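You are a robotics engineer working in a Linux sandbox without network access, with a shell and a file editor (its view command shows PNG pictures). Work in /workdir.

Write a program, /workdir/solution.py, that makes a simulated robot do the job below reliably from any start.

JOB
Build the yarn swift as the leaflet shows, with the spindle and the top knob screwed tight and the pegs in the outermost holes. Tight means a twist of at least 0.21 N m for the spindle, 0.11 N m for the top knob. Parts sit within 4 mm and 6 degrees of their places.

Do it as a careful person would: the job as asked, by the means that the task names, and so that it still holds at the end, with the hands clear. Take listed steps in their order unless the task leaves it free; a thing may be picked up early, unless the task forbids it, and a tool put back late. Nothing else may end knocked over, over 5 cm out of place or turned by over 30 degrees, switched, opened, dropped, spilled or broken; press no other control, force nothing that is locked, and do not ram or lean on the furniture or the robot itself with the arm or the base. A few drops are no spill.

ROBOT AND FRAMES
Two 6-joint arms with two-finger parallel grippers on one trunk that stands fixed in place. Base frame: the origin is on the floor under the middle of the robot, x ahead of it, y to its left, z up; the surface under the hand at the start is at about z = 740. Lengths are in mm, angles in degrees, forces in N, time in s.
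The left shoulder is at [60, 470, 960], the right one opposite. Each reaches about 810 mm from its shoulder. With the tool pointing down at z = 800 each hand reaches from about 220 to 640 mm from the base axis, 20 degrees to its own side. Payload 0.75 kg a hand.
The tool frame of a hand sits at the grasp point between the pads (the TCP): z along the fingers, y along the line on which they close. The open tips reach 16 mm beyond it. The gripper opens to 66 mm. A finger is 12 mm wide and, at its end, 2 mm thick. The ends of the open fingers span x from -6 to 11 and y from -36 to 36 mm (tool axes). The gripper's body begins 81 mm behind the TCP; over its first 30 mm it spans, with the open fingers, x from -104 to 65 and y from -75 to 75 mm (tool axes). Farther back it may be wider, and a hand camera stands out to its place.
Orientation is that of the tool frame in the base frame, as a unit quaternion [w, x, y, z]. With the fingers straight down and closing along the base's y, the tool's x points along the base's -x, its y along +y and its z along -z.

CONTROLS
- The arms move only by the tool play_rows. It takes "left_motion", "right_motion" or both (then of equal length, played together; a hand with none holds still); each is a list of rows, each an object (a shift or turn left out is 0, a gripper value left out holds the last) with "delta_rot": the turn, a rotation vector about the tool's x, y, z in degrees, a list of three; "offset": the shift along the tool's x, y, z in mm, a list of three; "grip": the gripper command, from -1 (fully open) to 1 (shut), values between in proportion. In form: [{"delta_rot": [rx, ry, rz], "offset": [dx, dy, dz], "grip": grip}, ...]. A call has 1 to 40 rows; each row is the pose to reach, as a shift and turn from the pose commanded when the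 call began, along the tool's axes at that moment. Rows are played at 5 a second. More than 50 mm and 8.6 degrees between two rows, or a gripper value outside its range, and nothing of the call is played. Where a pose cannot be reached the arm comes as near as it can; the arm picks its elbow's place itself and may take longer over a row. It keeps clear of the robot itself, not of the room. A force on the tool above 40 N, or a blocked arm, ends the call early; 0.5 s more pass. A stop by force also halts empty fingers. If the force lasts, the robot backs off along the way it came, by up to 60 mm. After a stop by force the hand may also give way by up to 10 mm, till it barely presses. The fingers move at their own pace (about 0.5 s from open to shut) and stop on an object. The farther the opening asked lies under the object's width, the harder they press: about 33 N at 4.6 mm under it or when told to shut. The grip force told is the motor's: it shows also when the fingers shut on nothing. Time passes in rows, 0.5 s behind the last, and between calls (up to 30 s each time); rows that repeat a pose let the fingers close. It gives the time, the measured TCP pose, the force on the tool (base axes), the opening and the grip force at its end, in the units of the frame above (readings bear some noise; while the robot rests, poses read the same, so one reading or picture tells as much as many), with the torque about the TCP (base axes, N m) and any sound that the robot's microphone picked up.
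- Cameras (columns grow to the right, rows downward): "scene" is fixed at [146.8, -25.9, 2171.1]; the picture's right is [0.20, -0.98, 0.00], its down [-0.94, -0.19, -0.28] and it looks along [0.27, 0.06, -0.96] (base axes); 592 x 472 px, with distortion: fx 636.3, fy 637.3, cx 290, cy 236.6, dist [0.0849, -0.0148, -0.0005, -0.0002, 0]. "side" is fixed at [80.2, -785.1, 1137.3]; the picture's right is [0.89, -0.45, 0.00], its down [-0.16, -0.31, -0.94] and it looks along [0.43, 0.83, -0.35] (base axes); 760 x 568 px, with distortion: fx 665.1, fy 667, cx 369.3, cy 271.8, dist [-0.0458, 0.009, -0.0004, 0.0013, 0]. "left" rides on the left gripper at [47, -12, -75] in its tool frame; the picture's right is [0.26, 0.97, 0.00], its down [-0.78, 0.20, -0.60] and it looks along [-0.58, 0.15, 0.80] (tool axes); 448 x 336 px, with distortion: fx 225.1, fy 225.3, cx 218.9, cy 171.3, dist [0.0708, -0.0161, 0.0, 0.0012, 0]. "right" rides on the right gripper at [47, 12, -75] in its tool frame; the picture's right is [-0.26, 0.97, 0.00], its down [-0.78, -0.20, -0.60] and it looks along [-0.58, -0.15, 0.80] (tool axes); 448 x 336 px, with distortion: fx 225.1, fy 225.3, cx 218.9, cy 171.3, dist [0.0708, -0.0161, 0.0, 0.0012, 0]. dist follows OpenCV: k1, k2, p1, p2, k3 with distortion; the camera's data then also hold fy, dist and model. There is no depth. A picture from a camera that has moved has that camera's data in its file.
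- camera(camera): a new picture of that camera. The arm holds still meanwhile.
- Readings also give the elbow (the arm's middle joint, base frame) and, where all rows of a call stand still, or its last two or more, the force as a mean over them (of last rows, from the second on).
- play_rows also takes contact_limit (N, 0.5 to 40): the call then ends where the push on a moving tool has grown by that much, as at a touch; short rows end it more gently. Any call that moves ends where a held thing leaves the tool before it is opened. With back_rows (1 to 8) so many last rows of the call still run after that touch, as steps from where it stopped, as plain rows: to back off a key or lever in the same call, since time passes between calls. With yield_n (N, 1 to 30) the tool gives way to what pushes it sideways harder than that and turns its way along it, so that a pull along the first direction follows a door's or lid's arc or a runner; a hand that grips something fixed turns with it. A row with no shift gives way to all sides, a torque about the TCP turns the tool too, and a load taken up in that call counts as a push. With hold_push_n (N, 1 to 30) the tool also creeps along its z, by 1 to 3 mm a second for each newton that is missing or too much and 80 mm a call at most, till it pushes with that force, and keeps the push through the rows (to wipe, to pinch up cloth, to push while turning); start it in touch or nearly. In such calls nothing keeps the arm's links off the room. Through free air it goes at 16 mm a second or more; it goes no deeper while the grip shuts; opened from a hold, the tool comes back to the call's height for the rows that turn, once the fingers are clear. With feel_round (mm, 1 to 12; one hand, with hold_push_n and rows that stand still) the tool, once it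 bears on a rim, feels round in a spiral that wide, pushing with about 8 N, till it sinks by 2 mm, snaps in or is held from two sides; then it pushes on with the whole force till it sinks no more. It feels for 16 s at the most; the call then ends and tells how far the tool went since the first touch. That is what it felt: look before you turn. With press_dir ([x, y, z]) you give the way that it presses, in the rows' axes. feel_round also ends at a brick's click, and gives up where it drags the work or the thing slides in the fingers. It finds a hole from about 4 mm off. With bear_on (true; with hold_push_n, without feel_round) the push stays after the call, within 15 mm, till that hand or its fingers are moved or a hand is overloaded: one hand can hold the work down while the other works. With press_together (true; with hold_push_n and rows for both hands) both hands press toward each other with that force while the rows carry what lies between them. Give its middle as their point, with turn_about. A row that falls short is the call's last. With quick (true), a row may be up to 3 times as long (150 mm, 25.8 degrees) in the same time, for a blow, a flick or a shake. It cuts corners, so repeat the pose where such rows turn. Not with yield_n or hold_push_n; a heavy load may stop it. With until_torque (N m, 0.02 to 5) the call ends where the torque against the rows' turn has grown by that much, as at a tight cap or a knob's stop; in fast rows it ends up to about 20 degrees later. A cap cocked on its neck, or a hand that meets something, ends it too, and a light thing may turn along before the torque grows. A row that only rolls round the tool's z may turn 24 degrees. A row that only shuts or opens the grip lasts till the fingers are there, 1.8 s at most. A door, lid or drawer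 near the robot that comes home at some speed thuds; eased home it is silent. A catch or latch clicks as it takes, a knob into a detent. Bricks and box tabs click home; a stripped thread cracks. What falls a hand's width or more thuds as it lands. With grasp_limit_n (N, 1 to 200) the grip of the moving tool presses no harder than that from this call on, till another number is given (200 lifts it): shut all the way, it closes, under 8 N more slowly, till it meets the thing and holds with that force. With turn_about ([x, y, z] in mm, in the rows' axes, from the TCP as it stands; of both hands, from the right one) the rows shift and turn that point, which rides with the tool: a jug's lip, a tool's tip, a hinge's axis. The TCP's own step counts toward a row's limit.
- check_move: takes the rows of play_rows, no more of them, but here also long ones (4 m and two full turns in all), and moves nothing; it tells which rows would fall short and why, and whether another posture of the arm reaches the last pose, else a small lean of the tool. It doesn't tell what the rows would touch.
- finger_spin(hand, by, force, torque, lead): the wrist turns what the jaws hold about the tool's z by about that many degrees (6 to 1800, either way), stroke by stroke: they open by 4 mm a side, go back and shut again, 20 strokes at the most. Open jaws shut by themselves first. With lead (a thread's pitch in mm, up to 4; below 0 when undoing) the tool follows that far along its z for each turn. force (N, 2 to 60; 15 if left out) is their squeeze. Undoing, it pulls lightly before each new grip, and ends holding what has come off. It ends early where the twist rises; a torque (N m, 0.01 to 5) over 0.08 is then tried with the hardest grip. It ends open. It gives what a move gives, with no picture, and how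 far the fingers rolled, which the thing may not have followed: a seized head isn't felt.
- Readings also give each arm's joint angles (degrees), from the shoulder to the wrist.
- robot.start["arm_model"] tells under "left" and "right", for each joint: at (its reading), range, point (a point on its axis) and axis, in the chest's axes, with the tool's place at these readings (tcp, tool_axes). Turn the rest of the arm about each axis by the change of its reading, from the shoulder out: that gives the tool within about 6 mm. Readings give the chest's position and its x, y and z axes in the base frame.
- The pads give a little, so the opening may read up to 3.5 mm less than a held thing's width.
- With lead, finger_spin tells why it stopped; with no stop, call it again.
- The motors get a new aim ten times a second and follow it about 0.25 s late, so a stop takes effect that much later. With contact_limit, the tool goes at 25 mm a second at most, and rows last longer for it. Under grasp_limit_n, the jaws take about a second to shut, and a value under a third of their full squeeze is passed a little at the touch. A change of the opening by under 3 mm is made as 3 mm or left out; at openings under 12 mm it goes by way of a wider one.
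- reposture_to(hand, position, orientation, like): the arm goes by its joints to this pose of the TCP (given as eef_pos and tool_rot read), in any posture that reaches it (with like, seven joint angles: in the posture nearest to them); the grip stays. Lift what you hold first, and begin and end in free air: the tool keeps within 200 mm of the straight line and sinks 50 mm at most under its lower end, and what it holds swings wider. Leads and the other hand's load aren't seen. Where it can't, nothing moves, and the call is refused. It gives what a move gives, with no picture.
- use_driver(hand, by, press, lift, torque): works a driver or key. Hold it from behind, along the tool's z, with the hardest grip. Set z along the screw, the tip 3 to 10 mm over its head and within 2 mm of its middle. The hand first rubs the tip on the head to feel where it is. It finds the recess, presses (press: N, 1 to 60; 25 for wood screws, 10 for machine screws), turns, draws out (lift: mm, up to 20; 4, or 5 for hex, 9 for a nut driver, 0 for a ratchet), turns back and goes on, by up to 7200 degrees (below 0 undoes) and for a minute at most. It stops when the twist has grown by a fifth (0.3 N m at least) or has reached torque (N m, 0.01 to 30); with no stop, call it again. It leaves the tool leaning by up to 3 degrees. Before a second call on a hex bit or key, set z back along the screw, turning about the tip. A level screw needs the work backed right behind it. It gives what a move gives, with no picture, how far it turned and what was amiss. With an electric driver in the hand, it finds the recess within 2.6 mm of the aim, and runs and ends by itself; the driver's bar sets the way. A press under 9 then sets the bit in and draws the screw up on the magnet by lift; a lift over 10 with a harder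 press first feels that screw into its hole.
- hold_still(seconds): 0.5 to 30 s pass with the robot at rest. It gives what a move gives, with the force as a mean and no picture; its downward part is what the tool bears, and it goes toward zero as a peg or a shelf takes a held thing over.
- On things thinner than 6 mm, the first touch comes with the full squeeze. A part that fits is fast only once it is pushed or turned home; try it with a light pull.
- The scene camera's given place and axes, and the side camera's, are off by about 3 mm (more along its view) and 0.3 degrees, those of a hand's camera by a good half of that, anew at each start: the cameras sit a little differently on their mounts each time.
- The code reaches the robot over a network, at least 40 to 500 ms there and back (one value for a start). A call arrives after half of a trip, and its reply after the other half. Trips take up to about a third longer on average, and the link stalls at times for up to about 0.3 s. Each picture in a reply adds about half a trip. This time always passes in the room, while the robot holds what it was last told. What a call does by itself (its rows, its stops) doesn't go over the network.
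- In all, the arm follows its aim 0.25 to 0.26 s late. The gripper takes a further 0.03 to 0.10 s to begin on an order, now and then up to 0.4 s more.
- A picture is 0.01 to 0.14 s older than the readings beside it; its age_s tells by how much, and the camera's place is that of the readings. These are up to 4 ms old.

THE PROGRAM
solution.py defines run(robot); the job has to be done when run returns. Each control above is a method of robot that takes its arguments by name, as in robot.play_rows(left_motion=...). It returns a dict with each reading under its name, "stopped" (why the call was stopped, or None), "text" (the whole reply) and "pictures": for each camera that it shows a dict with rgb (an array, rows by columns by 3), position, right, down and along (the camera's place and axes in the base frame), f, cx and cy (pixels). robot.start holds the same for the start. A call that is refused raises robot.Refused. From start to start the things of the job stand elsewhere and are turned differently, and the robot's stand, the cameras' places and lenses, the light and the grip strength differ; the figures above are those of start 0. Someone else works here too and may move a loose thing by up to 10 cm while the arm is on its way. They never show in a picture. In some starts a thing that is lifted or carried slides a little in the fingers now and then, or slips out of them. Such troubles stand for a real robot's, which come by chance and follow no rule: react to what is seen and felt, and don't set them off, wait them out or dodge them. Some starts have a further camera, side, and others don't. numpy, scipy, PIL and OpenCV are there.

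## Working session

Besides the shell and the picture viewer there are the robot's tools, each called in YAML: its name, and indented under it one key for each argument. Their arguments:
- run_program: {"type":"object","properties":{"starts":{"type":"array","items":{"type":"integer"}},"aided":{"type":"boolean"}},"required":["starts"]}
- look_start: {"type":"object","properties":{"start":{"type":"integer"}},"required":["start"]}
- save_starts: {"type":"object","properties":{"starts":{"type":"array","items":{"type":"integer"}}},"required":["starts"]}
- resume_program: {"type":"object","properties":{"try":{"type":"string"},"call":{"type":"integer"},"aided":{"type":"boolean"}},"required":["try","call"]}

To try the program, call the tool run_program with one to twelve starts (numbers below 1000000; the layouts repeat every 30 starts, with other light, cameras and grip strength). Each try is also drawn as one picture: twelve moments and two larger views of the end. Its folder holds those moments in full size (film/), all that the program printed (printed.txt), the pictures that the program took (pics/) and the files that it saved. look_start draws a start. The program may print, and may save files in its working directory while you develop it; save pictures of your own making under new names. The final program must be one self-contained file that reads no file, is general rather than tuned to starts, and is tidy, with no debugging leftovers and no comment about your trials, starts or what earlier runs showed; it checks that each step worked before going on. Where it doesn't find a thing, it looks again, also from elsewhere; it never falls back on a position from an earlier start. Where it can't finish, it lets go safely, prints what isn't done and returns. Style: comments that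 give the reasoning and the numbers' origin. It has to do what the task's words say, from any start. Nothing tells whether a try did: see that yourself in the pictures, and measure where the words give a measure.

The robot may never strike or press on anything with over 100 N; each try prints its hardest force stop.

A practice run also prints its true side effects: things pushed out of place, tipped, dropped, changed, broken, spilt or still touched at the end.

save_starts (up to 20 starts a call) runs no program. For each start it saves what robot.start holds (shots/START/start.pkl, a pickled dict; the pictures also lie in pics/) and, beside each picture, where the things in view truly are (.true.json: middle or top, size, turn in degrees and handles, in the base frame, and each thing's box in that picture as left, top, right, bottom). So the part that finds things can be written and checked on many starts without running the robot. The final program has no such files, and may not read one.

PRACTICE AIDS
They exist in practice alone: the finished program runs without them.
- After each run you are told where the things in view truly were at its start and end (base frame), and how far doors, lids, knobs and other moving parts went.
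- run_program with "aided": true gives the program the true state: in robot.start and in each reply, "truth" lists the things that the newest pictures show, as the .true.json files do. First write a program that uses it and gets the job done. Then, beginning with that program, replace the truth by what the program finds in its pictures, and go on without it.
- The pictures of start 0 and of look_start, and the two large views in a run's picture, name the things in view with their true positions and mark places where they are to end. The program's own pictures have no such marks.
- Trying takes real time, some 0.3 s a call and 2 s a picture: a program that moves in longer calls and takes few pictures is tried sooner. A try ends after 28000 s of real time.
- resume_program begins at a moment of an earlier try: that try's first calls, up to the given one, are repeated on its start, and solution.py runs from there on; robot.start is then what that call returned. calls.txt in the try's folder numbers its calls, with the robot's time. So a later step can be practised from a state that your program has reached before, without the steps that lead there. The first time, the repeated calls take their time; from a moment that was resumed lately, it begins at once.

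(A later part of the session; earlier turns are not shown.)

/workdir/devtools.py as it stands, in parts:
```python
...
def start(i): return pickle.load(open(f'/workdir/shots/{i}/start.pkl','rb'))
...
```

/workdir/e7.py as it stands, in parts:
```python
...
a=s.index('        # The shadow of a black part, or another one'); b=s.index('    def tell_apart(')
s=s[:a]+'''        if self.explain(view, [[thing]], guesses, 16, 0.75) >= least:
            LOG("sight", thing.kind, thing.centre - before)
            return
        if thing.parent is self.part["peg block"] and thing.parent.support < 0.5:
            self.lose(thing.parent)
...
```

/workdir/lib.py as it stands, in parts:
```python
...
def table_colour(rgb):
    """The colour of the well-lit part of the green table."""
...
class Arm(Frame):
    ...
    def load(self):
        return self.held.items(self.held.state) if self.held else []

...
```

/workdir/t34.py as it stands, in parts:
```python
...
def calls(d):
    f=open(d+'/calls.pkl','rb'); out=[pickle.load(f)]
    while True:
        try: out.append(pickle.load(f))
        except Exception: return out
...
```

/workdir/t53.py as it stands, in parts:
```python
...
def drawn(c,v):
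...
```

View /workdir/v/a.png

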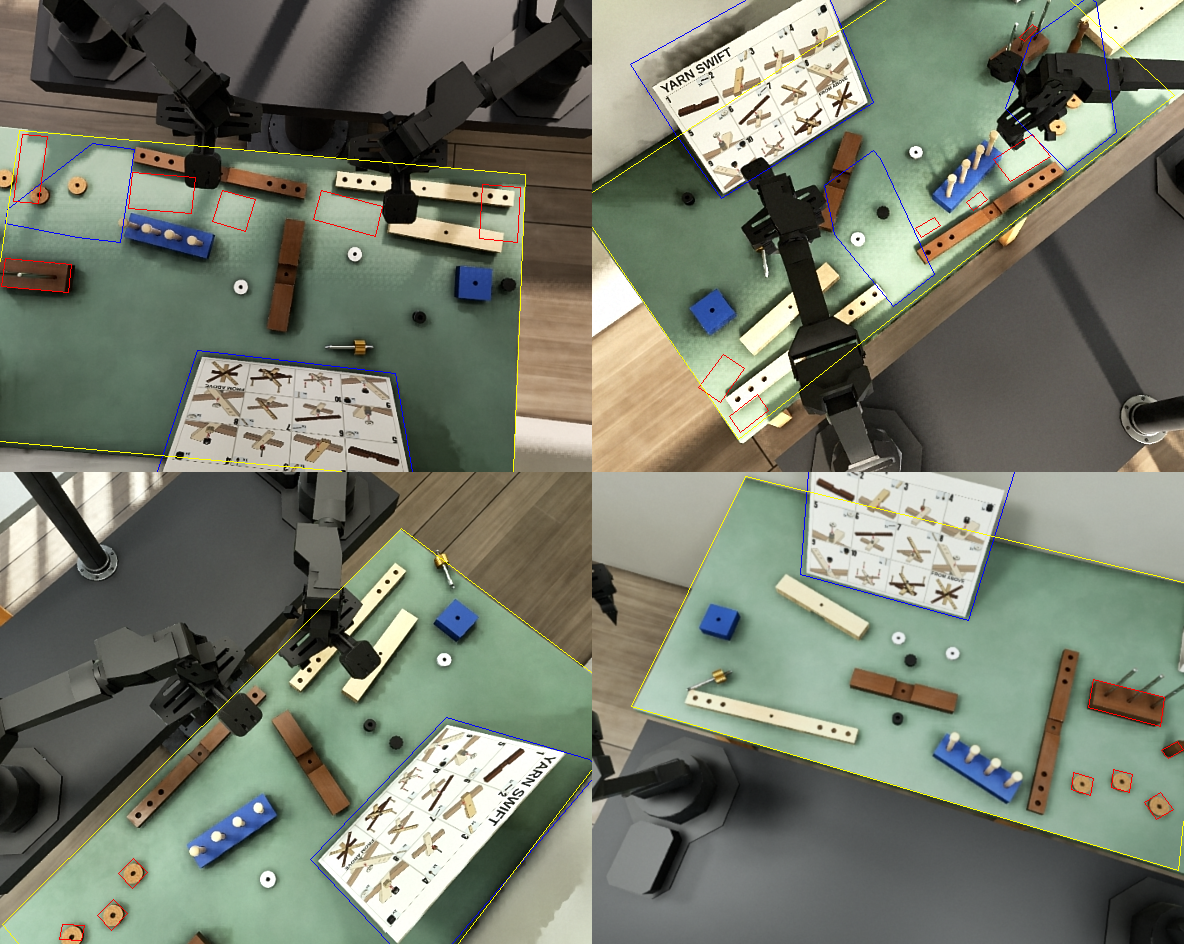

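```bash
cd /workdir; ls; cat src/b_vision.py
```

```text
ba.pkl
ba.py
build.py
dev_log.py
dev_resume.py
devtools.py
dry.sh
e1.py
e2.py
e3.py
e4.py
e5.py
e6.py
e7.py
ed.py
final.py
final_v1.py
final_v2.py
fingfit.py
fitter.py
geo.py
hybrid.sh
kfit.py
kin.py
lib.py
lib0.py
mc
mc.py
mcsnap
mcsum.py
mont.py
off
off_a.txt
off_b.txt
old_g_hands.py
pics
pnp.py
pnp0.pkl
replay.py
resume.sh
runs
seg.sh
shapes.py
shots
snap.py
snaps
solution.py
src
src_ctx10
src_ctx3
src_ctx5
src_ctx6
src_ctx7
src_ctx8
src_ctx9
src_run040
start0
sumlog.sh
t1.py
t10.py
t11.py
t12.py
t13.py
t14.py
t15.py
t16.py
t17.py
t18.py
t19.py
t2.py
t20.py
t21.py
t22.py
t23.py
t24.py
t25.py
t26.py
t27.py
t28.py
t29.py
t3.py
t30.py
t31.py
t32.py
t33.py
t34.py
t35.py
t36.py
t37.py
t38.py
t39.py
t4.py
t40.py
t41.py
t42.py
t43.py
t44.py
t45.py
t46.py
t47.py
t48.py
t49.py
t5.py
t50.py
t51.py
t52.py
t53.py
t54.py
t6.py
t7.py
t8.py
t9.py
tr.py
tw.py
v
x1.py
x10.py
x2.py
x3.py
x4.py
x5.py
x6.py
x7.py
x8.py
x9.py
xlib.py
# ---------------------------------------------------------------- pictures

# Each material's colour over the table's colour in the same picture (which cancels light and colour cast),
# the range that shade and highlight scale it by, and its scatter as a share of its brightness.
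PALETTE = [(TABLE, (1.0, 1.0, 1.0), 0.3, 1.5, 0.035),
           (DARK, (0.92, 0.48, 0.34), 0.3, 1.4, 0.06),
           (DARK, (1.15, 0.72, 0.64), 0.8, 1.25, 0.04),       # with a sheen
           (LIGHT, (1.9, 1.45, 1.3), 0.45, 1.35, 0.04),
           (WHITE, (2.05, 1.75, 2.0), 0.5, 1.3, 0.03),
           (BLACK, (0.3, 0.27, 0.28), 0.0, 2.1, 0.04),
           (BLUE, (0.42, 0.56, 1.3), 0.25, 1.5, 0.08),
           (BRASS, (1.25, 0.75, 0.28), 0.3, 1.9, 0.07)]
RIVALS = {LIGHT: [TABLE, DARK]}        # sheen on dark wood looks like light wood in shade
STRAY = 0.002                          # the likelihood of a colour that fits no material
TABLE_GREEN = np.array([118.0, 142.0, 118.0])


def is_green(colours):
    red, green, blue = np.moveaxis(colours.astype(np.float32), -1, 0)
    return (green > 1.06 * red) & (green > 1.02 * blue) & (green > 60) & (blue > 0.65 * green)


def table_colour(rgb):
    """The colour of the well-lit part of the green table."""
    colours = cv2.blur(rgb, (5, 5))[::3, ::3]
    colours = colours[is_green(colours)]
    if len(colours) < 100:
        return TABLE_GREEN
    return np.median(colours[colours[:, 1] >= np.percentile(colours[:, 1], 40)], 0)


def classify(rgb):
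    """For each material, how likely it is to give each pixel's colour."""
    table, colour = table_colour(rgb), cv2.GaussianBlur(rgb.astype(np.float32), (0, 0), 0.6)
    likely = np.zeros((ROBOT + 1,) + rgb.shape[:2], np.float32)
    for material, ratio, dimmest, brightest, scatter in PALETTE:
        typical = (table * ratio).astype(np.float32)
        # Where red is burnt out, the blue channel still tells the shade.
        shade = np.where(colour[..., 0] > 248, colour[..., 2] / typical[2], colour @ typical / (typical @ typical))
        shade = np.clip(shade, dimmest, brightest)
        miss = colour - np.minimum(shade[..., None] * typical, 255)
        spread = 2.5 + scatter * shade * norm(typical)
        likely[material] += (1 + (miss * miss).sum(-1) / spread ** 2 / 4) ** -3 / (20 * scatter) ** 2
    likely[ROBOT] = likely[BLACK]
    # Steel mirrors its surroundings: it is whatever has no colour of its own and is lighter than a deep shadow.
    likely[STEEL] = (likely[WHITE] + likely[BLACK] + STRAY) * np.clip(colour.sum(-1) / table.sum() * 5 - 2, 0, 1)
    return likely


def sample(image, pixels):
    pixels = pixels.astype(np.float32)
    return cv2.remap(image, pixels[..., 0], pixels[..., 1], cv2.INTER_LINEAR, borderMode=cv2.BORDER_REPLICATE)


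def unlike(rows, references):
    """For rows of colours, how clearly each differs from the mean of its row's references (0 to 1)."""
    mean = references.mean(1, keepdims=True)
    return np.clip((np.linalg.norm(rows - mean, axis=2) / (np.linalg.norm(mean, axis=2) + 10) - 0.08) / 0.22, 0, 1)


def camera_pose(picture):
    u, _, v = np.linalg.svd(np.array([picture["right"], picture["down"], picture["along"]], float).T)
    return pose(picture["position"], u @ v)


class View:
    """A picture, its lens, and the frame of the camera that took it."""

    def __init__(self, picture, camera):
        self.camera, self.rgb = camera, np.ascontiguousarray(picture["rgb"])
        self.focal = np.array([picture["f"], picture.get("fy", picture["f"])])
        self.centre = np.array([picture["cx"], picture["cy"]])
        self.dist = np.array(picture.get("dist", np.zeros(5)), float)
        self.size = np.array(self.rgb.shape[1::-1])
        self.colour = self.rgb.astype(np.float32)
        self.grey, self.likely = self.colour.mean(2), classify(self.rgb)

    def chance(self, materials, rivals):
        """For each pixel, the chance that it shows one of the materials rather than a rival or something stray."""
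        own = self.likely[list(materials)].sum(0)
        return own / (own + self.likely[list(rivals)].sum(0) + STRAY)

    def pixel(self, points):
        """Pixels of points given in the camera's frame."""
        x, y = np.moveaxis(points[..., :2] / np.maximum(points[..., 2:], 1e-3), -1, 0)
        k1, k2, p1, p2, k3 = self.dist
        r2 = np.minimum(x * x + y * y, 2.2)        # the lens polynomial holds only inside the picture
        gain = 1 + r2 * (k1 + r2 * (k2 + r2 * k3))
        return np.stack([x * gain + 2 * p1 * x * y + p2 * (r2 + 2 * x * x),
                         y * gain + 2 * p2 * x * y + p1 * (r2 + 2 * y * y)], -1) * self.focal + self.centre

    def project(self, points):
        return self.pixel(apply(inverse(self.camera.pose), points))

    def shows(self, pixels):
        return ((pixels > 3) & (pixels < self.size - 4)).all(-1)

    def mask(self, items):
        """The pixels that posed solids cover."""
        image, to_camera = np.zeros(self.rgb.shape[:2], np.uint8), inverse(self.camera.pose)
        share = np.linspace(0, 1, 12)[:, None, None]
        for solid, T in items:
            corners = apply(to_camera @ T, solid.corners)
            points = (corners[solid.edges[:, 0]] * share + corners[solid.edges[:, 1]] * (1 - share)).reshape(-1, 3)
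            points = points[points[:, 2] > 5]
            if len(points) > 2:
                cv2.fillConvexPoly(image, cv2.convexHull(np.round(self.pixel(points)).astype(np.int32)), 1)
        return image


def first_hits(items, rays):
    """For rays from the camera, the index of the first solid that each meets, or -1."""
    depth, hit, directions = np.full(len(rays), np.inf), np.full(len(rays), -1), unit(rays)
    for i, (solid, T) in enumerate(items):
        mid = apply(T, solid.mid)
        near = mid @ mid - solid.radius ** 2
        k = np.nonzero(directions @ mid > math.sqrt(near))[0] if near > 0 else np.arange(len(rays))
        if len(k):
            normals = solid.normals @ T[:3, :3].T
            slope = rays[k] @ normals.T
            reach = (normals @ T[:3, 3] - solid.offsets) / np.where(np.abs(slope) < 1e-12, 1e-12, slope)
            enter = np.where(slope <= -1e-12, reach, 0).max(1)
            met = (enter < np.where(slope > -1e-12, reach, np.inf).min(1)) & (enter < depth[k])
            depth[k[met]], hit[k[met]] = enter[met], i
    return hit


class Outline:
    """Points 4 px apart on the visible edges at which a thing meets another material or its top meets its side."""

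    def __init__(self, view, things, screens):
        camera = view.camera.pose
        to_camera = inverse(camera)
        items = [(s, to_camera @ T) for thing in things for s, T in thing.items()]
        owners = np.array([i for i, thing in enumerate(things) for _ in thing.solids])
        pieces = []
        for i, (solid, T) in enumerate(items):
            if solid.traced:
                faces = solid.edges[:, 2:]
                facing = (solid.normals @ inverse(T)[:3, 3] + solid.offsets > 0)[faces]
                rise = (solid.normals @ (camera @ T)[2, :3])[faces]
                top, sharp = (rise > 0.7) & facing, (solid.normals[faces].prod(1).sum(1) < 0.5)
                crease = facing.all(1) & top.any(1) & sharp & (solid.material in (DARK, LIGHT, WHITE, BLUE, BRASS))
                k = crease | (facing[:, 0] != facing[:, 1])
                corners = apply(T, solid.corners)
                # A point on the inner side of each edge: the solid's middle, or for a crease that of its top.
                top_normal = solid.normals[faces[np.arange(len(faces)), top.argmax(1)]]
                mid = solid.corners.mean(0) - crease[:, None] * top_normal * (
                    (solid.corners.mean(0) - solid.corners[solid.edges[:, 0]]) * top_normal).sum(1)[:, None]
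                pieces.append((corners[solid.edges[k, 0]], corners[solid.edges[k, 1]], np.full(k.sum(), i),
                               apply(T, mid[k]), crease[k], ~top.any(1)[k], rise[k].min(1) < -0.7))
        items += [(s, to_camera @ T) for s, T in screens]
        pieces = list(map(np.concatenate, zip(*pieces)))
        ahead = np.maximum(pieces[0][:, 2], pieces[1][:, 2]) > 16
        a, b, source, mid, crease, flank, bottom = (piece[ahead] for piece in pieces)
        for end, other in ((a, b), (b, a)):            # cut the edges off 15 mm before the lens
            k = end[:, 2] < 15
            end[k] += (other[k] - end[k]) * ((15 - end[k, 2]) / (other[k, 2] - end[k, 2]))[:, None]
        length = np.linalg.norm(a[:, :2] / a[:, 2:] - b[:, :2] / b[:, 2:], axis=1) * view.focal[0] / 4
        count = np.where(length > 0.08, np.ceil(length), 0).astype(int)
        edge = np.repeat(np.arange(len(count)), count)
        along = (np.arange(len(edge)) - np.repeat(np.cumsum(count) - count, count) + 0.5) / count[edge]
        along = along * a[edge, 2] / (along * a[edge, 2] + (1 - along) * b[edge, 2])
        points = a[edge] + (b[edge] - a[edge]) * along[:, None]
        k = view.shows(view.pixel(points))
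        points, edge = points[k], edge[k]
        # Rays just inside and outside the edge tell whether it can be seen, and against what.
        outward = unit(np.cross(a[edge], b[edge]))
        outward *= -np.sign((outward * mid[edge]).sum(1))[:, None] * points[:, 2:] / view.focal[0]
        rays = np.vstack([points + px * outward for px in (-0.7, 1.0, 2.5)])
        hits = first_hits(items, rays / rays[:, 2:]).reshape(3, -1)
        materials = np.array([s.material for s, _ in items] + [TABLE])
        inner, outer = materials[source[edge]], materials[hits[1]]
        k = ((hits[0] == source[edge]) & (outer == materials[hits[2]]) & (outer != ROBOT)
             & np.where(crease[edge], hits[2] == source[edge], inner != outer) & ~((inner == ROBOT) & (outer == BLACK)))
        points, edge, outward, self.inner, self.outer = points[k], edge[k], outward[k], inner[k], outer[k]
        self.pixels = view.pixel(points)
        normals = unit(view.pixel(points + 0.01 * unit(b[edge] - a[edge])) - self.pixels) @ [[0, -1], [1, 0]]
        self.normals = normals * np.sign((normals * (view.pixel(points + outward) - self.pixels)).sum(1))[:, None]
        gain = np.stack([((view.pixel(points + 0.01 * axis) - self.pixels) * self.normals).sum(1) * 100
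                         for axis in np.eye(3)], 1) @ camera[:3, :3].T
        # How far each point moves across its edge, in px, for a twist about the base frame's origin.
        places = apply(camera, points)
        self.lever = np.c_[gain, np.radians(np.cross(places, gain))]
        self.owner, self.flank, self.crease = owners[source[edge]], flank[edge], crease[edge]
        self.ripple = np.array([s.ripple for s, _ in items])[source[edge]] * view.focal[0] / points[:, 2]
        # Contact shadows blur the edges that lie on the table.
        self.share = (length / np.maximum(count, 1))[edge] * np.where(bottom[edge] & (places[:, 2] < TABLE_Z + 3), 0.3, 1)
        # Light may leave a crease faint; steel mirrors the table, and black and brass each other. It is no
        # surprise if these are missed.
        mirrored = (self.inner == STEEL) | (self.outer == STEEL) | ((self.inner == BLACK) & (self.outer == BRASS))
        self.sure = np.where(self.crease, 0.5, np.where(mirrored, 0.3, 1))

    def inside(self, view, pixels):
        """For a row of pixels at each point, the chance that they show the material on the edge's inner side."""
        chance = np.zeros(pixels.shape[:2], np.float32)
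        for material, rival, flank in set(zip(self.inner, self.outer, self.flank)):
            k = (self.inner == material) & (self.outer == rival) & (self.flank == flank)
            # A side in shade loses its colour; so does a polished face that glares.
            shades = {DARK, BLACK} if flank and rival not in (DARK, BLACK, HOLE) and material != BLACK else set()
            if (material == BRASS and rival in (TABLE, DARK, BLUE)) or (material, rival, flank) == (DARK, TABLE, False):
                shades |= {LIGHT, WHITE}
            rivals = [TABLE if rival in (material, HOLE) else rival]
            image = view.chance({material} | shades, rivals)
            if material == BRASS:          # its true colour counts for more, to tell it from a pale or dark ground
                image = 0.55 * image + 0.45 * view.chance({BRASS}, {*rivals, *shades})
            chance[k] = sample(image, pixels[k])
            if material == BLACK:          # a deep shadow is nearly black too, but less so
                grey = sample(view.grey, pixels[k])
                chance[k] *= np.clip((0.87 - grey / (np.percentile(grey, 80, axis=1)[:, None] + 1)) / 0.3, 0, 1)
        return chance

    def best_shift(self, view, chosen, reach):
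        """The shift in the picture that lays the chosen points best on their edges, and its score."""
        steps = np.arange(-reach, reach + 1, 2.0)
        shifts = np.stack(np.meshgrid(steps, steps), -1).reshape(-1, 2)
        inner, outer = (self.inside(view, (self.pixels + px * self.normals)[:, None] + shifts) for px in (-2.5, 2.5))
        score = (self.share * chosen) @ (inner * (1 - outer))
        score /= 1 + 0.3 * (shifts ** 2).sum(1) / reach ** 2
        return shifts[score.argmax()], score.max()

    def measure(self, view, reach):
        """How far outward, within `reach` px, the picture has each edge, and how clear it is (0 to 1)."""
        steps = np.arange(-reach - 3, reach + 3.01, 0.5)
        pixels = self.pixels[:, None] + self.normals[:, None] * steps[None, :, None]
        along = 0.8 * (self.normals @ [[0, -1], [1, 0]])[:, None]
        colour = (sample(view.colour, pixels + along) + sample(view.colour, pixels - along)) / 2
        chance, n, rows = self.inside(view, pixels), len(steps) - 12, np.arange(len(pixels))
        # A hole may show anything that is not its rim; a face ends at a crease or a hole where its colour does.
        holes, before_holes = self.inner == HOLE, self.outer == HOLE
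        chance[holes] = unlike(colour[holes], colour[holes, -4:])
        chance[before_holes] *= 1 - unlike(colour[before_holes], colour[before_holes, :4])
        chance[self.crease] *= 1 - unlike(colour[self.crease], colour[self.crease, 2 * reach - 4:2 * reach])
        inner, outer = (sum(chance[:, first + i:first + i + n] for i in range(5)) / 5 for first in (0, 8))
        # Where shade leaves the material in doubt, it counts that the inner side is far likelier than the outer.
        match, steps = np.maximum(inner * (1 - outer), (inner - outer) / (inner + outer + 0.25)), steps[6:6 + n]
        slope = np.linalg.norm(colour[:, 7:7 + n] - colour[:, 5:5 + n], axis=2)
        best = (match * np.sqrt(slope) / (1 + (steps / reach) ** 2)).argmax(1)
        # The middle of the colour's change, 2 px to either side, places the edge to a fraction of a pixel.
        profile = np.stack([colour[rows, best + i] for i in range(2, 11)], 1)
        change = profile[:, -1] - profile[:, 0]
        rise = np.maximum((np.diff(profile, axis=1) * change[:, None]).sum(2), 0) ** 2
        offset = steps[best] + rise @ (np.arange(8) * 0.5 - 1.75) / (rise.sum(1) + 1e-9)
        contrast = np.linalg.norm(change, axis=1)
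        return offset, np.clip((match[rows, best] - 0.15) / 0.4, 0, 1) * np.clip((contrast - 6) / 20, 0, 1)


class Plan:
    """A picture redrawn as a plan of a part of the table, to search it for shapes."""

    def __init__(self, view, low, high, screens, cell):
        self.view, self.cell = view, cell
        xs, ys = (np.arange(a, b, cell) for a, b in zip(low, high))
        self.cells = np.stack(np.meshgrid(xs, ys, indexing="ij"), -1)
        self.open = 1 - cv2.dilate(view.mask(screens), np.ones((3, 3))).astype(np.float32)

    def layer(self, image, height):
        """The image as it falls on a level plane, and which of its cells are in view."""
        points = np.dstack([self.cells, np.full(self.cells.shape[:2], TABLE_Z + height)])
        pixels = self.view.project(points)
        seen = (sample(self.open, pixels) * self.view.shows(pixels)).astype(np.float32)
        return sample(image, pixels) * seen, seen

    def patches(self, image, least, bridge=1):
        """Outlines of the patches, of `least` mm^2 or more, where an image is over a half; gaps of `bridge` cells close."""
        mask = (self.layer(image.astype(np.float32), 0)[0] > 0.5).astype(np.uint8)
        mask = cv2.morphologyEx(mask, cv2.MORPH_CLOSE, np.ones((bridge, bridge)))
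        mask = cv2.morphologyEx(mask, cv2.MORPH_OPEN, np.ones((bridge + 2, bridge + 2)))
        return [self.cells[line[:, 0, 1], line[:, 0, 0]].astype(np.float32)
                for line in cv2.findContours(mask, cv2.RETR_EXTERNAL, cv2.CHAIN_APPROX_SIMPLE)[0]
                if cv2.contourArea(line) * self.cell ** 2 >= least]

    def search(self, solids, rest, period, count):
        """The best poses, with scores up to 1, for solids that lie on the table in the attitude `rest`."""
        solids = [s for s in solids if s.traced and s.material != HOLE]
        corners = [apply(rest, s.corners) for s in solids]
        extent = max(np.linalg.norm(c[:, :2], axis=1).max() for c in corners)
        half = int((extent + 16) / self.cell) + 2
        height = 0.75 * max(c[:, 2].max() for c in corners)
        materials = {s.material for s in solids}
        layers = {m: self.layer(self.view.chance([m], RIVALS.get(m, [TABLE])), height)[0] for m in materials}
        table, seen = self.layer(self.view.chance([TABLE], [BLACK]), height)
        best, best_yaw = np.zeros(seen.shape), np.zeros(seen.shape)
        discs = [cv2.getStructuringElement(cv2.MORPH_ELLIPSE, (2 * round(r / self.cell) + 1,) * 2) for r in (5, 14)]

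        def means(kernel, *images):
            # Hidden cells count as a weak vote against, so that a half hidden part still scores.
            sums = [cv2.filter2D(image, -1, kernel, borderType=cv2.BORDER_CONSTANT) for image in (seen, *images)]
            return [total / (0.8 * sums[0] + 0.2 * kernel.sum()) for total in sums[1:]]

        # The step in yaw moves the shape's ends by 10 mm.
        for yaw in np.linspace(0, period, int(math.radians(period) * extent / 10) + 1, endpoint=False):
            masks = {m: np.zeros((2 * half + 1,) * 2, np.float32) for m in materials}
            for solid, points in zip(solids, corners):
                cells = apply(spin(yaw), points)[:, 1::-1] / self.cell + half
                cv2.fillConvexPoly(masks[solid.material], cv2.convexHull(np.round(cells * 16).astype(np.int32)), 1, 8, 4)
            near, far = (cv2.dilate(sum(masks.values()), disc) > 0 for disc in discs)
            around, *spilt = means((far & ~near).astype(np.float32), table, *layers.values())
            contrasts = [np.maximum(means(masks[m], layers[m])[0] - outside, 0) for m, outside in zip(layers, spilt)]
            score = np.prod(contrasts, 0) ** (1 / len(contrasts)) * np.clip(around / 0.4, 0, 1)
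            best_yaw[score > best] = yaw
            best = np.maximum(best, score)
        found = []
        for _ in range(count):
            i, j = np.unravel_index(best.argmax(), best.shape)
            found.append((best[i, j], pose([*self.cells[i, j], TABLE_Z]) @ spin(best_yaw[i, j]) @ rest))
            best[np.linalg.norm(self.cells - self.cells[i, j], axis=2) < max(22, extent / 2)] = 0
        return found
```

```bash
cd /workdir; cat src/f_survey.py; cat t53.py; cat t54.py
```

```text
# ---------------------------------------------------------------- finding the parts

def resting(kind, turn):
    """A shape turned by a rotation vector and set down with its middle over the origin."""
    corners = np.vstack([solid.corners for solid in SHAPES[kind]]) @ rot(turn).T
    return pose(-(corners.min(0) + corners.max(0) * [1, 1, 0]) / [2, 2, 1], rot(turn))


# How each kind may rest, the usual way first, and after how many degrees of yaw it looks the same again.
ATTITUDES = {kind: [(STILL, 180)] for kind in BARS + ("peg block",)}
ATTITUDES.update({"spindle block": [(STILL, 90)], "washer": [(STILL, 1)],
                  "knob": [(STILL, 1), (resting("knob", [0, 90, 0]), 360), (resting("knob", [0, 180, 0]), 1)],
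                  "spacer": [(STILL, 1), (resting("spacer", [0, 90, 0]), 180)],
                  "spindle": [(resting("spindle", [0, 90, 0]), 360)], "peg": [(resting("peg", [0, 88, 0]), 360)]})
TALL_TILE, SUNK_TILE = (box((-45, 45), (-45, 45), zs, TABLE, False) for zs in ((0, 190), (-60, -50)))
PEG_PLAY = [0.4, 0.4, 0.1, 0.5, 0.5, 0]        # how well a peg's place in its hole is known
# Views from a hand high over the table: the arm's swing toward the middle, the distance out, the hand's
# turn and its lean. They differ enough to tell the arm's errors apart.
OUTLOOKS = ((35, 300, 0, 0), (50, 380, 55, 0), (60, 450, -65, 0), (40, 470, 130, 10),
            (20, 350, 45, -15), (65, 340, -20, 15), (45, 400, 0, -20))


def support(things):
    """The share of some things' outlines that the last fit found; a few points alone prove nothing."""
    return sum(thing.seen for thing in things) / max(8, sum(thing.expected for thing in things))


class Table(Cell):
    """The cell with its parts, and the ways to find them."""

    def __init__(self, robot):
        super().__init__(robot)
        # Large things come first: what is found hides its place from the later searches.
        kinds = ("peg block", "spindle block", "light arm", "dark arm", "foot bar", "base bar",
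                 "spindle", "washer", "washer", "spacer", "knob", "peg", "peg", "peg", "peg")
        self.things = [Thing(self.belief, kind) for kind in kinds]
        self.part = {thing.kind: thing for thing in self.things}
        self.washers, self.pegs = ([t for t in self.things if t.kind == kind] for kind in ("washer", "peg"))
        self.base, self.dark = self.part["base bar"], self.part["dark arm"]
        self.low = self.high = None

    def family(self, thing):
        """A thing and all that is set on it."""
        return [thing] + [kin for t in self.things if t.parent is thing for kin in self.family(t)]

    def hidden(self, view, but=()):
        return self.screens(view) + [item for thing in self.known() if thing not in but for item in thing.items()]

    def measure_table(self, view):
        """The extent of the green top, as far as the picture shows it."""
        plan = Plan(view, (100, -1000), (1200, 1000), self.screens(view), 5)
        green, seen = plan.layer(is_green(view.colour) * view.chance([TABLE], [WHITE, BLACK]), 0)
        # Its edges run along the base's axes: a row or column of the plan is on it if a sixth of it is green.
        # Far to the sides, a lawn seen through a window may be green too.
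        ahead = np.abs(plan.cells[0, :, 1]) < 550
        rows = np.nonzero((green.sum(1) > seen.sum(1) / 6 + 3) & (green @ ahead > 5))[0]
        columns = np.nonzero(green[rows].sum(0) > seen[rows].sum(0) / 6 + 3)[0]
        if not len(rows) or not len(columns):
            raise Trouble("the table is not seen")
        self.low, self.high = plan.cells[rows[0], columns[0]], plan.cells[rows[-1], columns[-1]]

    def find_leaflets(self, view):
        """A leaflet is a large white patch; the long side of it that faces the robot is its lower edge."""
        self.leaflets = []
        plan = Plan(view, self.low, self.high, self.hidden(view), 3)
        for patch in plan.patches(view.chance([WHITE, LIGHT], [TABLE]), 110 ** 2, 5):
            corners = cv2.approxPolyDP(cv2.convexHull(patch), 8, True)[:, 0].astype(float)
            sides = [sorted(side, key=lambda p: p[1]) for side in zip(corners, np.roll(corners, 1, 0))]
            sides = [(a, b) for a, b in sides if b[1] - a[1] > max(60, 2 * abs(b[0] - a[0]))]
            if sides:
                a, b = min(sides, key=lambda side: side[0][0] + side[1][0] - 0.5 * norm(side[1] - side[0]))
                wedge = Solid([(x, y, z) for x, z in LEAFLET for y in (-12, norm(b - a) + 12)], WHITE, False)
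                self.leaflets.append((wedge, pose([*a, TABLE_Z]) @ spin(heading(b - a) - 90)))

    def find_clutter(self, view):
        """Whatever else is on the table. One picture tells no height: anything but a small ring counts as tall."""
        plan, self.clutter = Plan(view, self.low + 8, self.high - 8, self.hidden(view), 3), []
        for patch in plan.patches(view.chance([DARK, LIGHT, WHITE, BRASS, BLUE], [TABLE, BLACK]), 22 ** 2):
            size = cv2.minAreaRect(patch)[1]
            if min(size) > 15:
                height = 190 if max(size) > 52 else 20
                corners = [(x, y, TABLE_Z + z) for x, y in cv2.boxPoints(cv2.minAreaRect(patch)) for z in (0, height)]
                self.clutter.append((Solid(corners, TABLE, False), STILL))
        # So does what lies outside the picture. Only beside a part may a hand pass over it; even there, a tile
        # under the table's top keeps the floor from being used.
        plan = Plan(view, self.low, self.high + 60, [], 60)
        parts = Bodies([item for thing in self.known() for item in thing.items()])
        for x, y in plan.cells[plan.layer(view.grey, 0)[1] < 0.5]:
            at = pose([x, y, TABLE_Z])
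            if min(norm(at[:3, 3] - arm.shoulder) for arm in self.arms) < 850:
                self.clutter.append((TALL_TILE if Bodies([(TALL_TILE, at)]).gap(parts, 90) == 90 else SUNK_TILE, at))

    def suppose(self, thing, T):
        """Take a thing, with all that is set on it, to rest at T within 10 mm. The pegs come in their block."""
        thing.lay(T, 10)
        if thing.kind == "peg block":
            for peg, x in zip(self.pegs, BLOCK_PEGS):
                if peg.parent is thing:
                    peg.attach(thing, T @ pose([x, 0, 8]), PEG_PLAY)
        for kin in self.family(thing):
            kin.known = True

    def find(self, view, thing, attitudes, low=-np.inf, high=np.inf):
        """Search a picture for a thing, by its colour and then its edges, wherever no known thing is."""
        low, high = np.maximum(low, self.low), np.minimum(high, self.high)
        screens = self.hidden(view, self.family(thing))
        plan = Plan(view, low, high, screens, 4.0 if thing.reach > 90 else 2.0)
        best, saved = (0.22, None), self.belief.save()
        notes = []  # DEV
        # A fixed camera shows a thing in so few pixels that chance edges fit nearly half of its outline, and
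        # an unusual attitude often as well as the true one. What has misled once is less readily believed.
        far = view.camera in self.cameras.values()
        for rest, period in attitudes:
            # From above, an upright knob's head hides its boss.
            for score, T in plan.search(thing.solids[thing.kind == "knob" and rest is STILL:], rest, period, 3):
                if score > best[0]:
                    self.suppose(thing, T)
                    self.belief.fit(view, self.family(thing), screens, (6, 4, 3, 3))
                    misled = sum(norm(thing.centre - place) < 25 for place in thing.missed_at)
                    odds = 0.6 ** (rest is not attitudes[0][0]) * 0.5 ** misled if far else 1
                    if thing.support > 0.4 + 0.1 * far and not thing.blank:
                        best = max(best, (odds * score * thing.support, self.belief.save()), key=first)
                    notes.append((round(float(score), 2), round(float(thing.support), 2), thing.place[:2].round()))  # DEV
                    self.belief.restore(saved)
        LOG("find", thing.kind, bool(best[1]), notes)
        if best[1]:
            self.belief.restore(best[1])
        return thing.known

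    def shown(self, view):
        """The known things of which a picture may show something."""
        camera = inverse(view.camera.pose)
        corner = math.atan(norm(view.size / 2 / view.focal)) + 0.1

        def in_view(thing):
            mid = apply(camera, thing.centre)
            return norm(mid) < thing.reach or math.acos(mid[2] / norm(mid)) < corner + math.asin(thing.reach / norm(mid))

        return [thing for thing in self.known() if in_view(thing)]

    def explain(self, view, groups, guesses=(), search=0, enough=0.6):
        """Fit a picture so that it shows each group of things; returns the least support, or 0 with nothing changed.

        The fit starts from the belief and then from each guess (frames and their states) till it shows
        `enough` of every group's outline. With `search`, the first group may be so many pixels off.
        """
        screens, saved, best = self.screens(view), self.belief.save(), (-np.inf, 0, None)
        for guess in [{}, *guesses]:
            for frame, state in guess.items():
                frame.state = state
            things = list(dict.fromkeys(self.shown(view) + sum(groups, [])))
            self.belief.fit(view, things, screens, (7, 5, 3, 3), groups[0], search)
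            least = min(map(support, groups))
            # A lone bar's long edges fit anywhere along it.
            if any(len(group) == 1 and group[0].blank for group in groups):
                least = 0
            LOG("explain", [(g[0].kind, round(sum(t.seen for t in g)), round(sum(t.expected for t in g)), "blank" * int(g[0].blank)) for g in groups])
            # A guess has to do clearly better than the belief.
            evidence = sum(thing.seen - 0.3 * thing.expected for group in groups for thing in group) - 5 * bool(guess)
            best = max(best, (evidence, least * (least > 0.4), self.belief.save()), key=first)
            self.belief.restore(saved)
            if best[1] >= enough:
                break
        self.belief.restore(best[2] if best[1] else saved)
        SHOW(view, things, screens)
        return best[1]

    def outlooks(self, arm):
        """Pictures of the table from a hand, one after another."""
        inward = -np.sign(arm.shoulder[1])
        self.park(self.other(arm))
        for swing, out, turn, lean in OUTLOOKS:
            place = arm.shoulder + bearing(inward * swing) * out + UP * 50
            self.travel(arm, tool_pose(place, inward * (swing + turn), lean), FULL_OPENING)
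            yield self.view(arm.side)

    def calibrate(self, arm):
        """Learn an arm's errors from its camera's pictures of the things that the scene camera has placed."""
        good = 0
        for view in self.outlooks(arm):
            things, screens, saved = self.shown(view), self.screens(view), self.belief.save()
            # Six degrees of error are 24 px, and a roll moves the picture's corners as much again.
            for roll in (0, -4, 4) if good == 0 else (0,):
                arm.state[5] += roll
                self.belief.fit(view, things, screens, (14, 10, 7, 5, 3, 3), things, 36 if good < 2 else 16)
                LOG("calibrate", arm.side, roll, round(sum(t.seen for t in things)), round(sum(t.expected for t in things)), arm.state[:9])
                if sum(thing.seen for thing in things) > 40 and support(things) > 0.55:
                    good += 1
                    break
                self.belief.restore(saved)
            SHOW(view, things, screens)
            if good == 4:
                break
        if good < 2:
            raise Trouble("the %s hand's camera does not show the parts as expected" % arm.side)

    def overview(self):
        for arm in self.arms:
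            self.park(arm)
        return self.view("scene")

    def survey(self):
        view = self.overview()
        self.measure_table(view)
        for peg in self.pegs:
            peg.parent = self.part["peg block"]
        for thing in self.things:
            if thing.kind == "spindle":
                self.find_leaflets(view)       # before the small parts, which its figures could pass for
            if not thing.known and not thing.parent:
                self.find(view, thing, ATTITUDES[thing.kind][:1])
        self.find_clutter(view)
        SHOW(view, self.known(), self.screens(view))
        for arm in (self.right, self.left):
            self.calibrate(arm)

    def lose(self, thing):
        """A thing is not where it was thought to be."""
        thing.attach(None, thing.pose, np.zeros(6))
        thing.seated = thing.seated and len(self.family(thing)) > 1
        thing.tight = False
        for kin in self.family(thing):
            kin.known = False

    def upper_cross(self):
        """The bars that show best where the swift's axis is, the lower of them first."""
        return [t for t in self.family(self.dark if self.dark.seated else self.base) if t.kind in BARS]

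    def turned(self, frame, most, step):
        """Guesses in which a frame is turned about its own axis, the smallest turns first."""
        return [{frame: frame.state @ spin(sign * a)} for a in range(step, most + 1, step) for sign in (1, -1)]

    def leanings(self, peg):
        """Guesses in which a peg leans by the 5 degrees that the play in the block's holes allows."""
        middle = apply(peg.state, UP * 11)
        upright = pose(middle - UP * 11) @ spin(heading(peg.state[:, 0]))
        return [{peg: nudge(upright, np.r_[0, 0, 0, 5 * bearing(angle)], middle)} for angle in range(0, 360, 45)]

    def free_holes(self):
        """The poses that a peg would have in the empty holes of the block."""
        block = self.part["peg block"]
        return [block.pose @ pose([x, 0, 8]) for x in BLOCK_PEGS
                if block.known and all(abs(peg.state[0, 3] - x) > 10 for peg in self.pegs if peg.parent is block)]

    def find_in_block(self, view, peg):
        for hole in self.free_holes():
            peg.attach(self.part["peg block"], hole, PEG_PLAY)
            peg.known = True
            if self.explain(view, [[peg]], self.leanings(peg)) > 0.6:
                return True
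            self.lose(peg)
        return False

    def find_swift(self, view):
        """Follow the swift, which may have been pushed by up to 100 mm (50 px) and whose arms turn freely."""
        cross = self.upper_cross()
        self.base.doubt([60, 60, 0, 0, 0, 5])
        cross[0].doubt([0, 0, 0, 0, 0, 5])
        if not self.explain(view, [cross], self.turned(cross[0], 90, 6), 54):
            raise Trouble("the swift is not seen")
        if cross[0] is not self.base:
            feet = [self.base, self.part["foot bar"]]
            self.explain(view, [feet, cross], [{self.base: self.base.state @ spin(a), self.dark: spin(-a) @ self.dark.state}
                                               for a in sorted(range(-42, 43, 6), key=abs)])

    def find_near(self, view, thing, distance):
        place, span = thing.centre[:2], thing.reach + distance
        on_table = (place + span > self.low + 20).all() and (place - span < self.high - 20).all()
        return on_table and self.find(view, thing, ATTITUDES[thing.kind], place - span, place + span)

    def refind(self, view, thing):
        """Search near where a thing last was, then everywhere."""
        return (thing.kind == "peg" and self.find_in_block(view, thing)
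                or self.find_near(view, thing, 130) or self.find(view, thing, ATTITUDES[thing.kind]))

    def review(self):
        """Check everything against a picture from above, and find again what has been moved or dropped."""
        view = self.overview()
        saved, built = self.belief.save(), self.part["foot bar"].seated
        places = {thing: thing.centre for thing in self.known() if not thing.parent}
        for thing in places:
            thing.doubt([3, 3, 0, 0, 0, 1])
        self.belief.fit(view, self.known(), self.screens(view), (5, 3, 3))
        SHOW(view, self.known(), self.screens(view))
        LOG("review", [(t.kind, round(t.seen), round(t.expected)) for t in self.known() if t.support < 0.6])
        doubtful = [t for t in self.known() if t.expected > 4 and (t.support < 0.5 or t.blank)]
        nudged = {t: t.state for t, place in places.items() if norm(t.centre - place) > 3 and t not in doubtful}
        LOG("nudged", [(t.kind, t.centre - places[t]) for t in nudged], "blank", [t.kind for t in doubtful if t.blank])
        self.belief.restore(saved)             # the same picture again and again would only feign certainty
        for thing, state in nudged.items():
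            thing.state = state
            thing.doubt([2, 2, 0, 0, 0, 1])
        for thing in doubtful:
            if not thing.parent and not (thing is self.base and built):
                self.lose(thing)
        if built and set(doubtful) & set(self.upper_cross()):
            self.find_swift(view)
        for thing in self.things:
            if not thing.known and not thing.parent:
                self.refind(view, thing)
        self.find_clutter(view)
        return view

    def hole_shows(self, view, peg):
        """Whether a picture has a peg's hole nearly as dark as the empty ones beside it, rather than like the wood."""
        xs = np.sign(peg.seat[0, 3]) * np.array([*PEG_HOLES, 90, 131.5])
        points = [[(x + dx, dy, 18) for dx, dy in ((0, 0), (2, 0), (-2, 0), (0, 2), (0, -2))] for x in xs]
        grey = sample(view.grey, view.project(apply(peg.parent.pose, points))).mean(1)
        return grey[2] < 0.7 * grey[:2].min() + 0.3 * grey[3:].min()

    def seek(self, thing):
        """Look from elsewhere for a thing that the scene camera does not show."""
        sides = (self.view(name) for name in self.cameras if name != "scene")
        for view in itertools.chain(sides, *map(self.outlooks, self.arms)):
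            self.belief.fit(view, self.shown(view), self.screens(view), (7, 5, 3, 3))
            if self.refind(view, thing):
                return
        raise Trouble("the %s is nowhere to be seen" % thing.kind)


"""The survey's table, leaflets and clutter, drawn. usage: t53.py rundir-or-shot ..."""
from devtools import *
import lib,sys
lib.SHOW=lambda *a:None; lib.LOG=lambda *a:None
class R:
    Refused=RuntimeError
    def __init__(s,st): s.start=st
def surveyed(src):
    if src.isdigit(): st=pickle.load(open('shots/%s/start.pkl'%src,'rb')); pic=st['pictures']['scene']; last=st
    else:
        f=open(src+'/calls.pkl','rb'); st=pickle.load(f); last=st
        while True:
            n,k,r=pickle.load(f)
            if n=='camera': pic=r['pictures']['scene']; break
            last=r
    c=Job(R(st))
    for a in c.arms: a.read(last)
    v=View(pic,c.cameras['scene'])
    c.overview=lambda: v; c.calibrate=lambda a:None
    c.survey(); return c,v
def drawn(c,v):
    im=v.rgb[...,::-1].copy()
    for items,col in ((c.leaflets,(255,0,0)),([i for i in c.clutter if i[1] is STILL],(0,0,255))):
        for s,T in items:
            p=apply(T,s.corners); p=p[p[:,2]<TABLE_Z+1] if col[2] else p
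            cv2.polylines(im,[cv2.convexHull(v.project(p).astype(np.int32))],True,col,1)
    (a,b),(x,y)=c.low,c.high
    cv2.polylines(im,[v.project(np.array([[a,b,740],[a,y,740],[x,y,740],[x,b,740.]])).astype(np.int32)],True,(0,255,255),1)
    return im
if __name__=='__main__':
    c,v=surveyed(sys.argv[1])
    print(c.low,c.high,table_colour(v.rgb),[T[:2,3].round() for s,T in c.leaflets],[(s.mid.round(),round(s.radius)) for s,T in c.clutter if T is STILL])
    ch=v.chance([WHITE,LIGHT],[TABLE])
    cv2.imwrite('v/a.png',np.hstack([drawn(c,v),cv2.cvtColor((ch*255).astype(np.uint8),cv2.COLOR_GRAY2BGR)]))
    for p in ((300,320),(330,325),(250,300),(420,240),(470,190),(200,340),(160,250)): print(p,v.rgb[p[1]-1:p[1]+2,p[0]-1:p[0]+2].reshape(-1,3).mean(0).round(),ch[p[1],p[0]].round(2))
"""Survey on many pictures: false obstacles and wrong finds."""
from t53 import *
import os
from multiprocessing import Pool
def one(src):
    i=int(src.split('start')[-1])%30
    try: c,v=surveyed(src)
    except Exception as e: return src+' EXC %r'%e
    cv2.imwrite('v/s_%s.png'%src.split('start')[-1],drawn(c,v))
    T=truth(i); out=[]; missing=[]
    for t in c.things:
        kinds=('spacer','knob') if t.kind in ('spacer','knob') else (t.kind,)
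        cand=[x for k,x in T if k in kinds]
        if t.kind=='peg' or not cand: continue
        if not t.known: missing.append(t.kind); continue
        d=min(norm((apply(x,t.mid)-t.centre)[:2]) for x in cand)
        if d>14: out.append('%s off %.0f'%(t.kind,d))
    lf=[T_[:2,3].round().tolist() for s,T_ in c.leaflets if T_[1,3]>-600 and T_[0,3]<600]
    cl=[s.mid[:2].round().tolist() for s,T_ in c.clutter if T_ is STILL and s.mid[1]>-330 and s.mid[0]<640]
    n=sum(T_[0,3]>600 and T_[1,3]>-500 for s,T_ in c.leaflets)
    if n!=1: out.append('%d leaflets'%n)
    if lf: out.append('LEAF %s'%lf)
    if cl: out.append('CLUT %s'%str(cl).replace('.0',''))
    if missing and not src.isdigit(): out.append('missing %s'%missing)
    return src.replace('runs/','')+': '+', '.join(out) if out else ''
if __name__=='__main__':
    runs={}
    for s in sorted(glob.glob('runs/03[1-9]_start*')+glob.glob('runs/0[4-9]*_start*')):
        if os.path.exists(s+'/log.txt') and open(s+'/log.txt').read(3) in ('[3 ','[2 ','[4 '): runs[s.split('start')[1]]=s
    src=list(runs.values())+sorted((s for s in os.listdir('shots') if int(s)>=200),key=int)
    if len(sys.argv)>1: src=[runs.get(s,s) for s in sys.argv[1:]]
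    with Pool(2) as p: print(len(src),'\n'.join(x[:150] for x in p.map(one,src,1) if x))
```

```bash
cd /workdir; export OMP_NUM_THREADS=1 OPENBLAS_NUM_THREADS=1; cat > t55.py <<'EOF'
"""Greenness relative to the table colour, drawn."""
from t53 import *
ims=[]
for src in sys.argv[1:]:
    if src.isdigit(): pic=pickle.load(open('shots/%s/start.pkl'%src,'rb'))['pictures']['scene']
    else:
        f=open(src+'/calls.pkl','rb'); st=pickle.load(f)
        while True:
            n,k,r=pickle.load(f)
            if n=='camera': pic=r['pictures']['scene']; break
    rgb=np.ascontiguousarray(pic['rgb']); t=table_colour(rgb)
    c=cv2.GaussianBlur(rgb.astype(np.float32),(0,0),1.0)+1
    gr=(c[...,1]/c[...,0])/(t[1]/t[0]); gb=(c[...,1]/c[...,2])/(t[1]/t[2])
    print(src,t)
    col=lambda x:cv2.applyColorMap(np.clip((x-0.75)/0.3*255,0,255).astype(np.uint8),cv2.COLORMAP_TURBO)
    ims.append(np.hstack([rgb[60:400,:,::-1],col(gr)[60:400],col(gb)[60:400]]))
cv2.imwrite('v/a.png',np.vstack(ims))
EOF
python3 t55.py runs/045_start178 210 290
```

```text
runs/045_start178 [135. 158. 132.]
210 [100. 121. 103.]
290 [134. 162. 133.]
```

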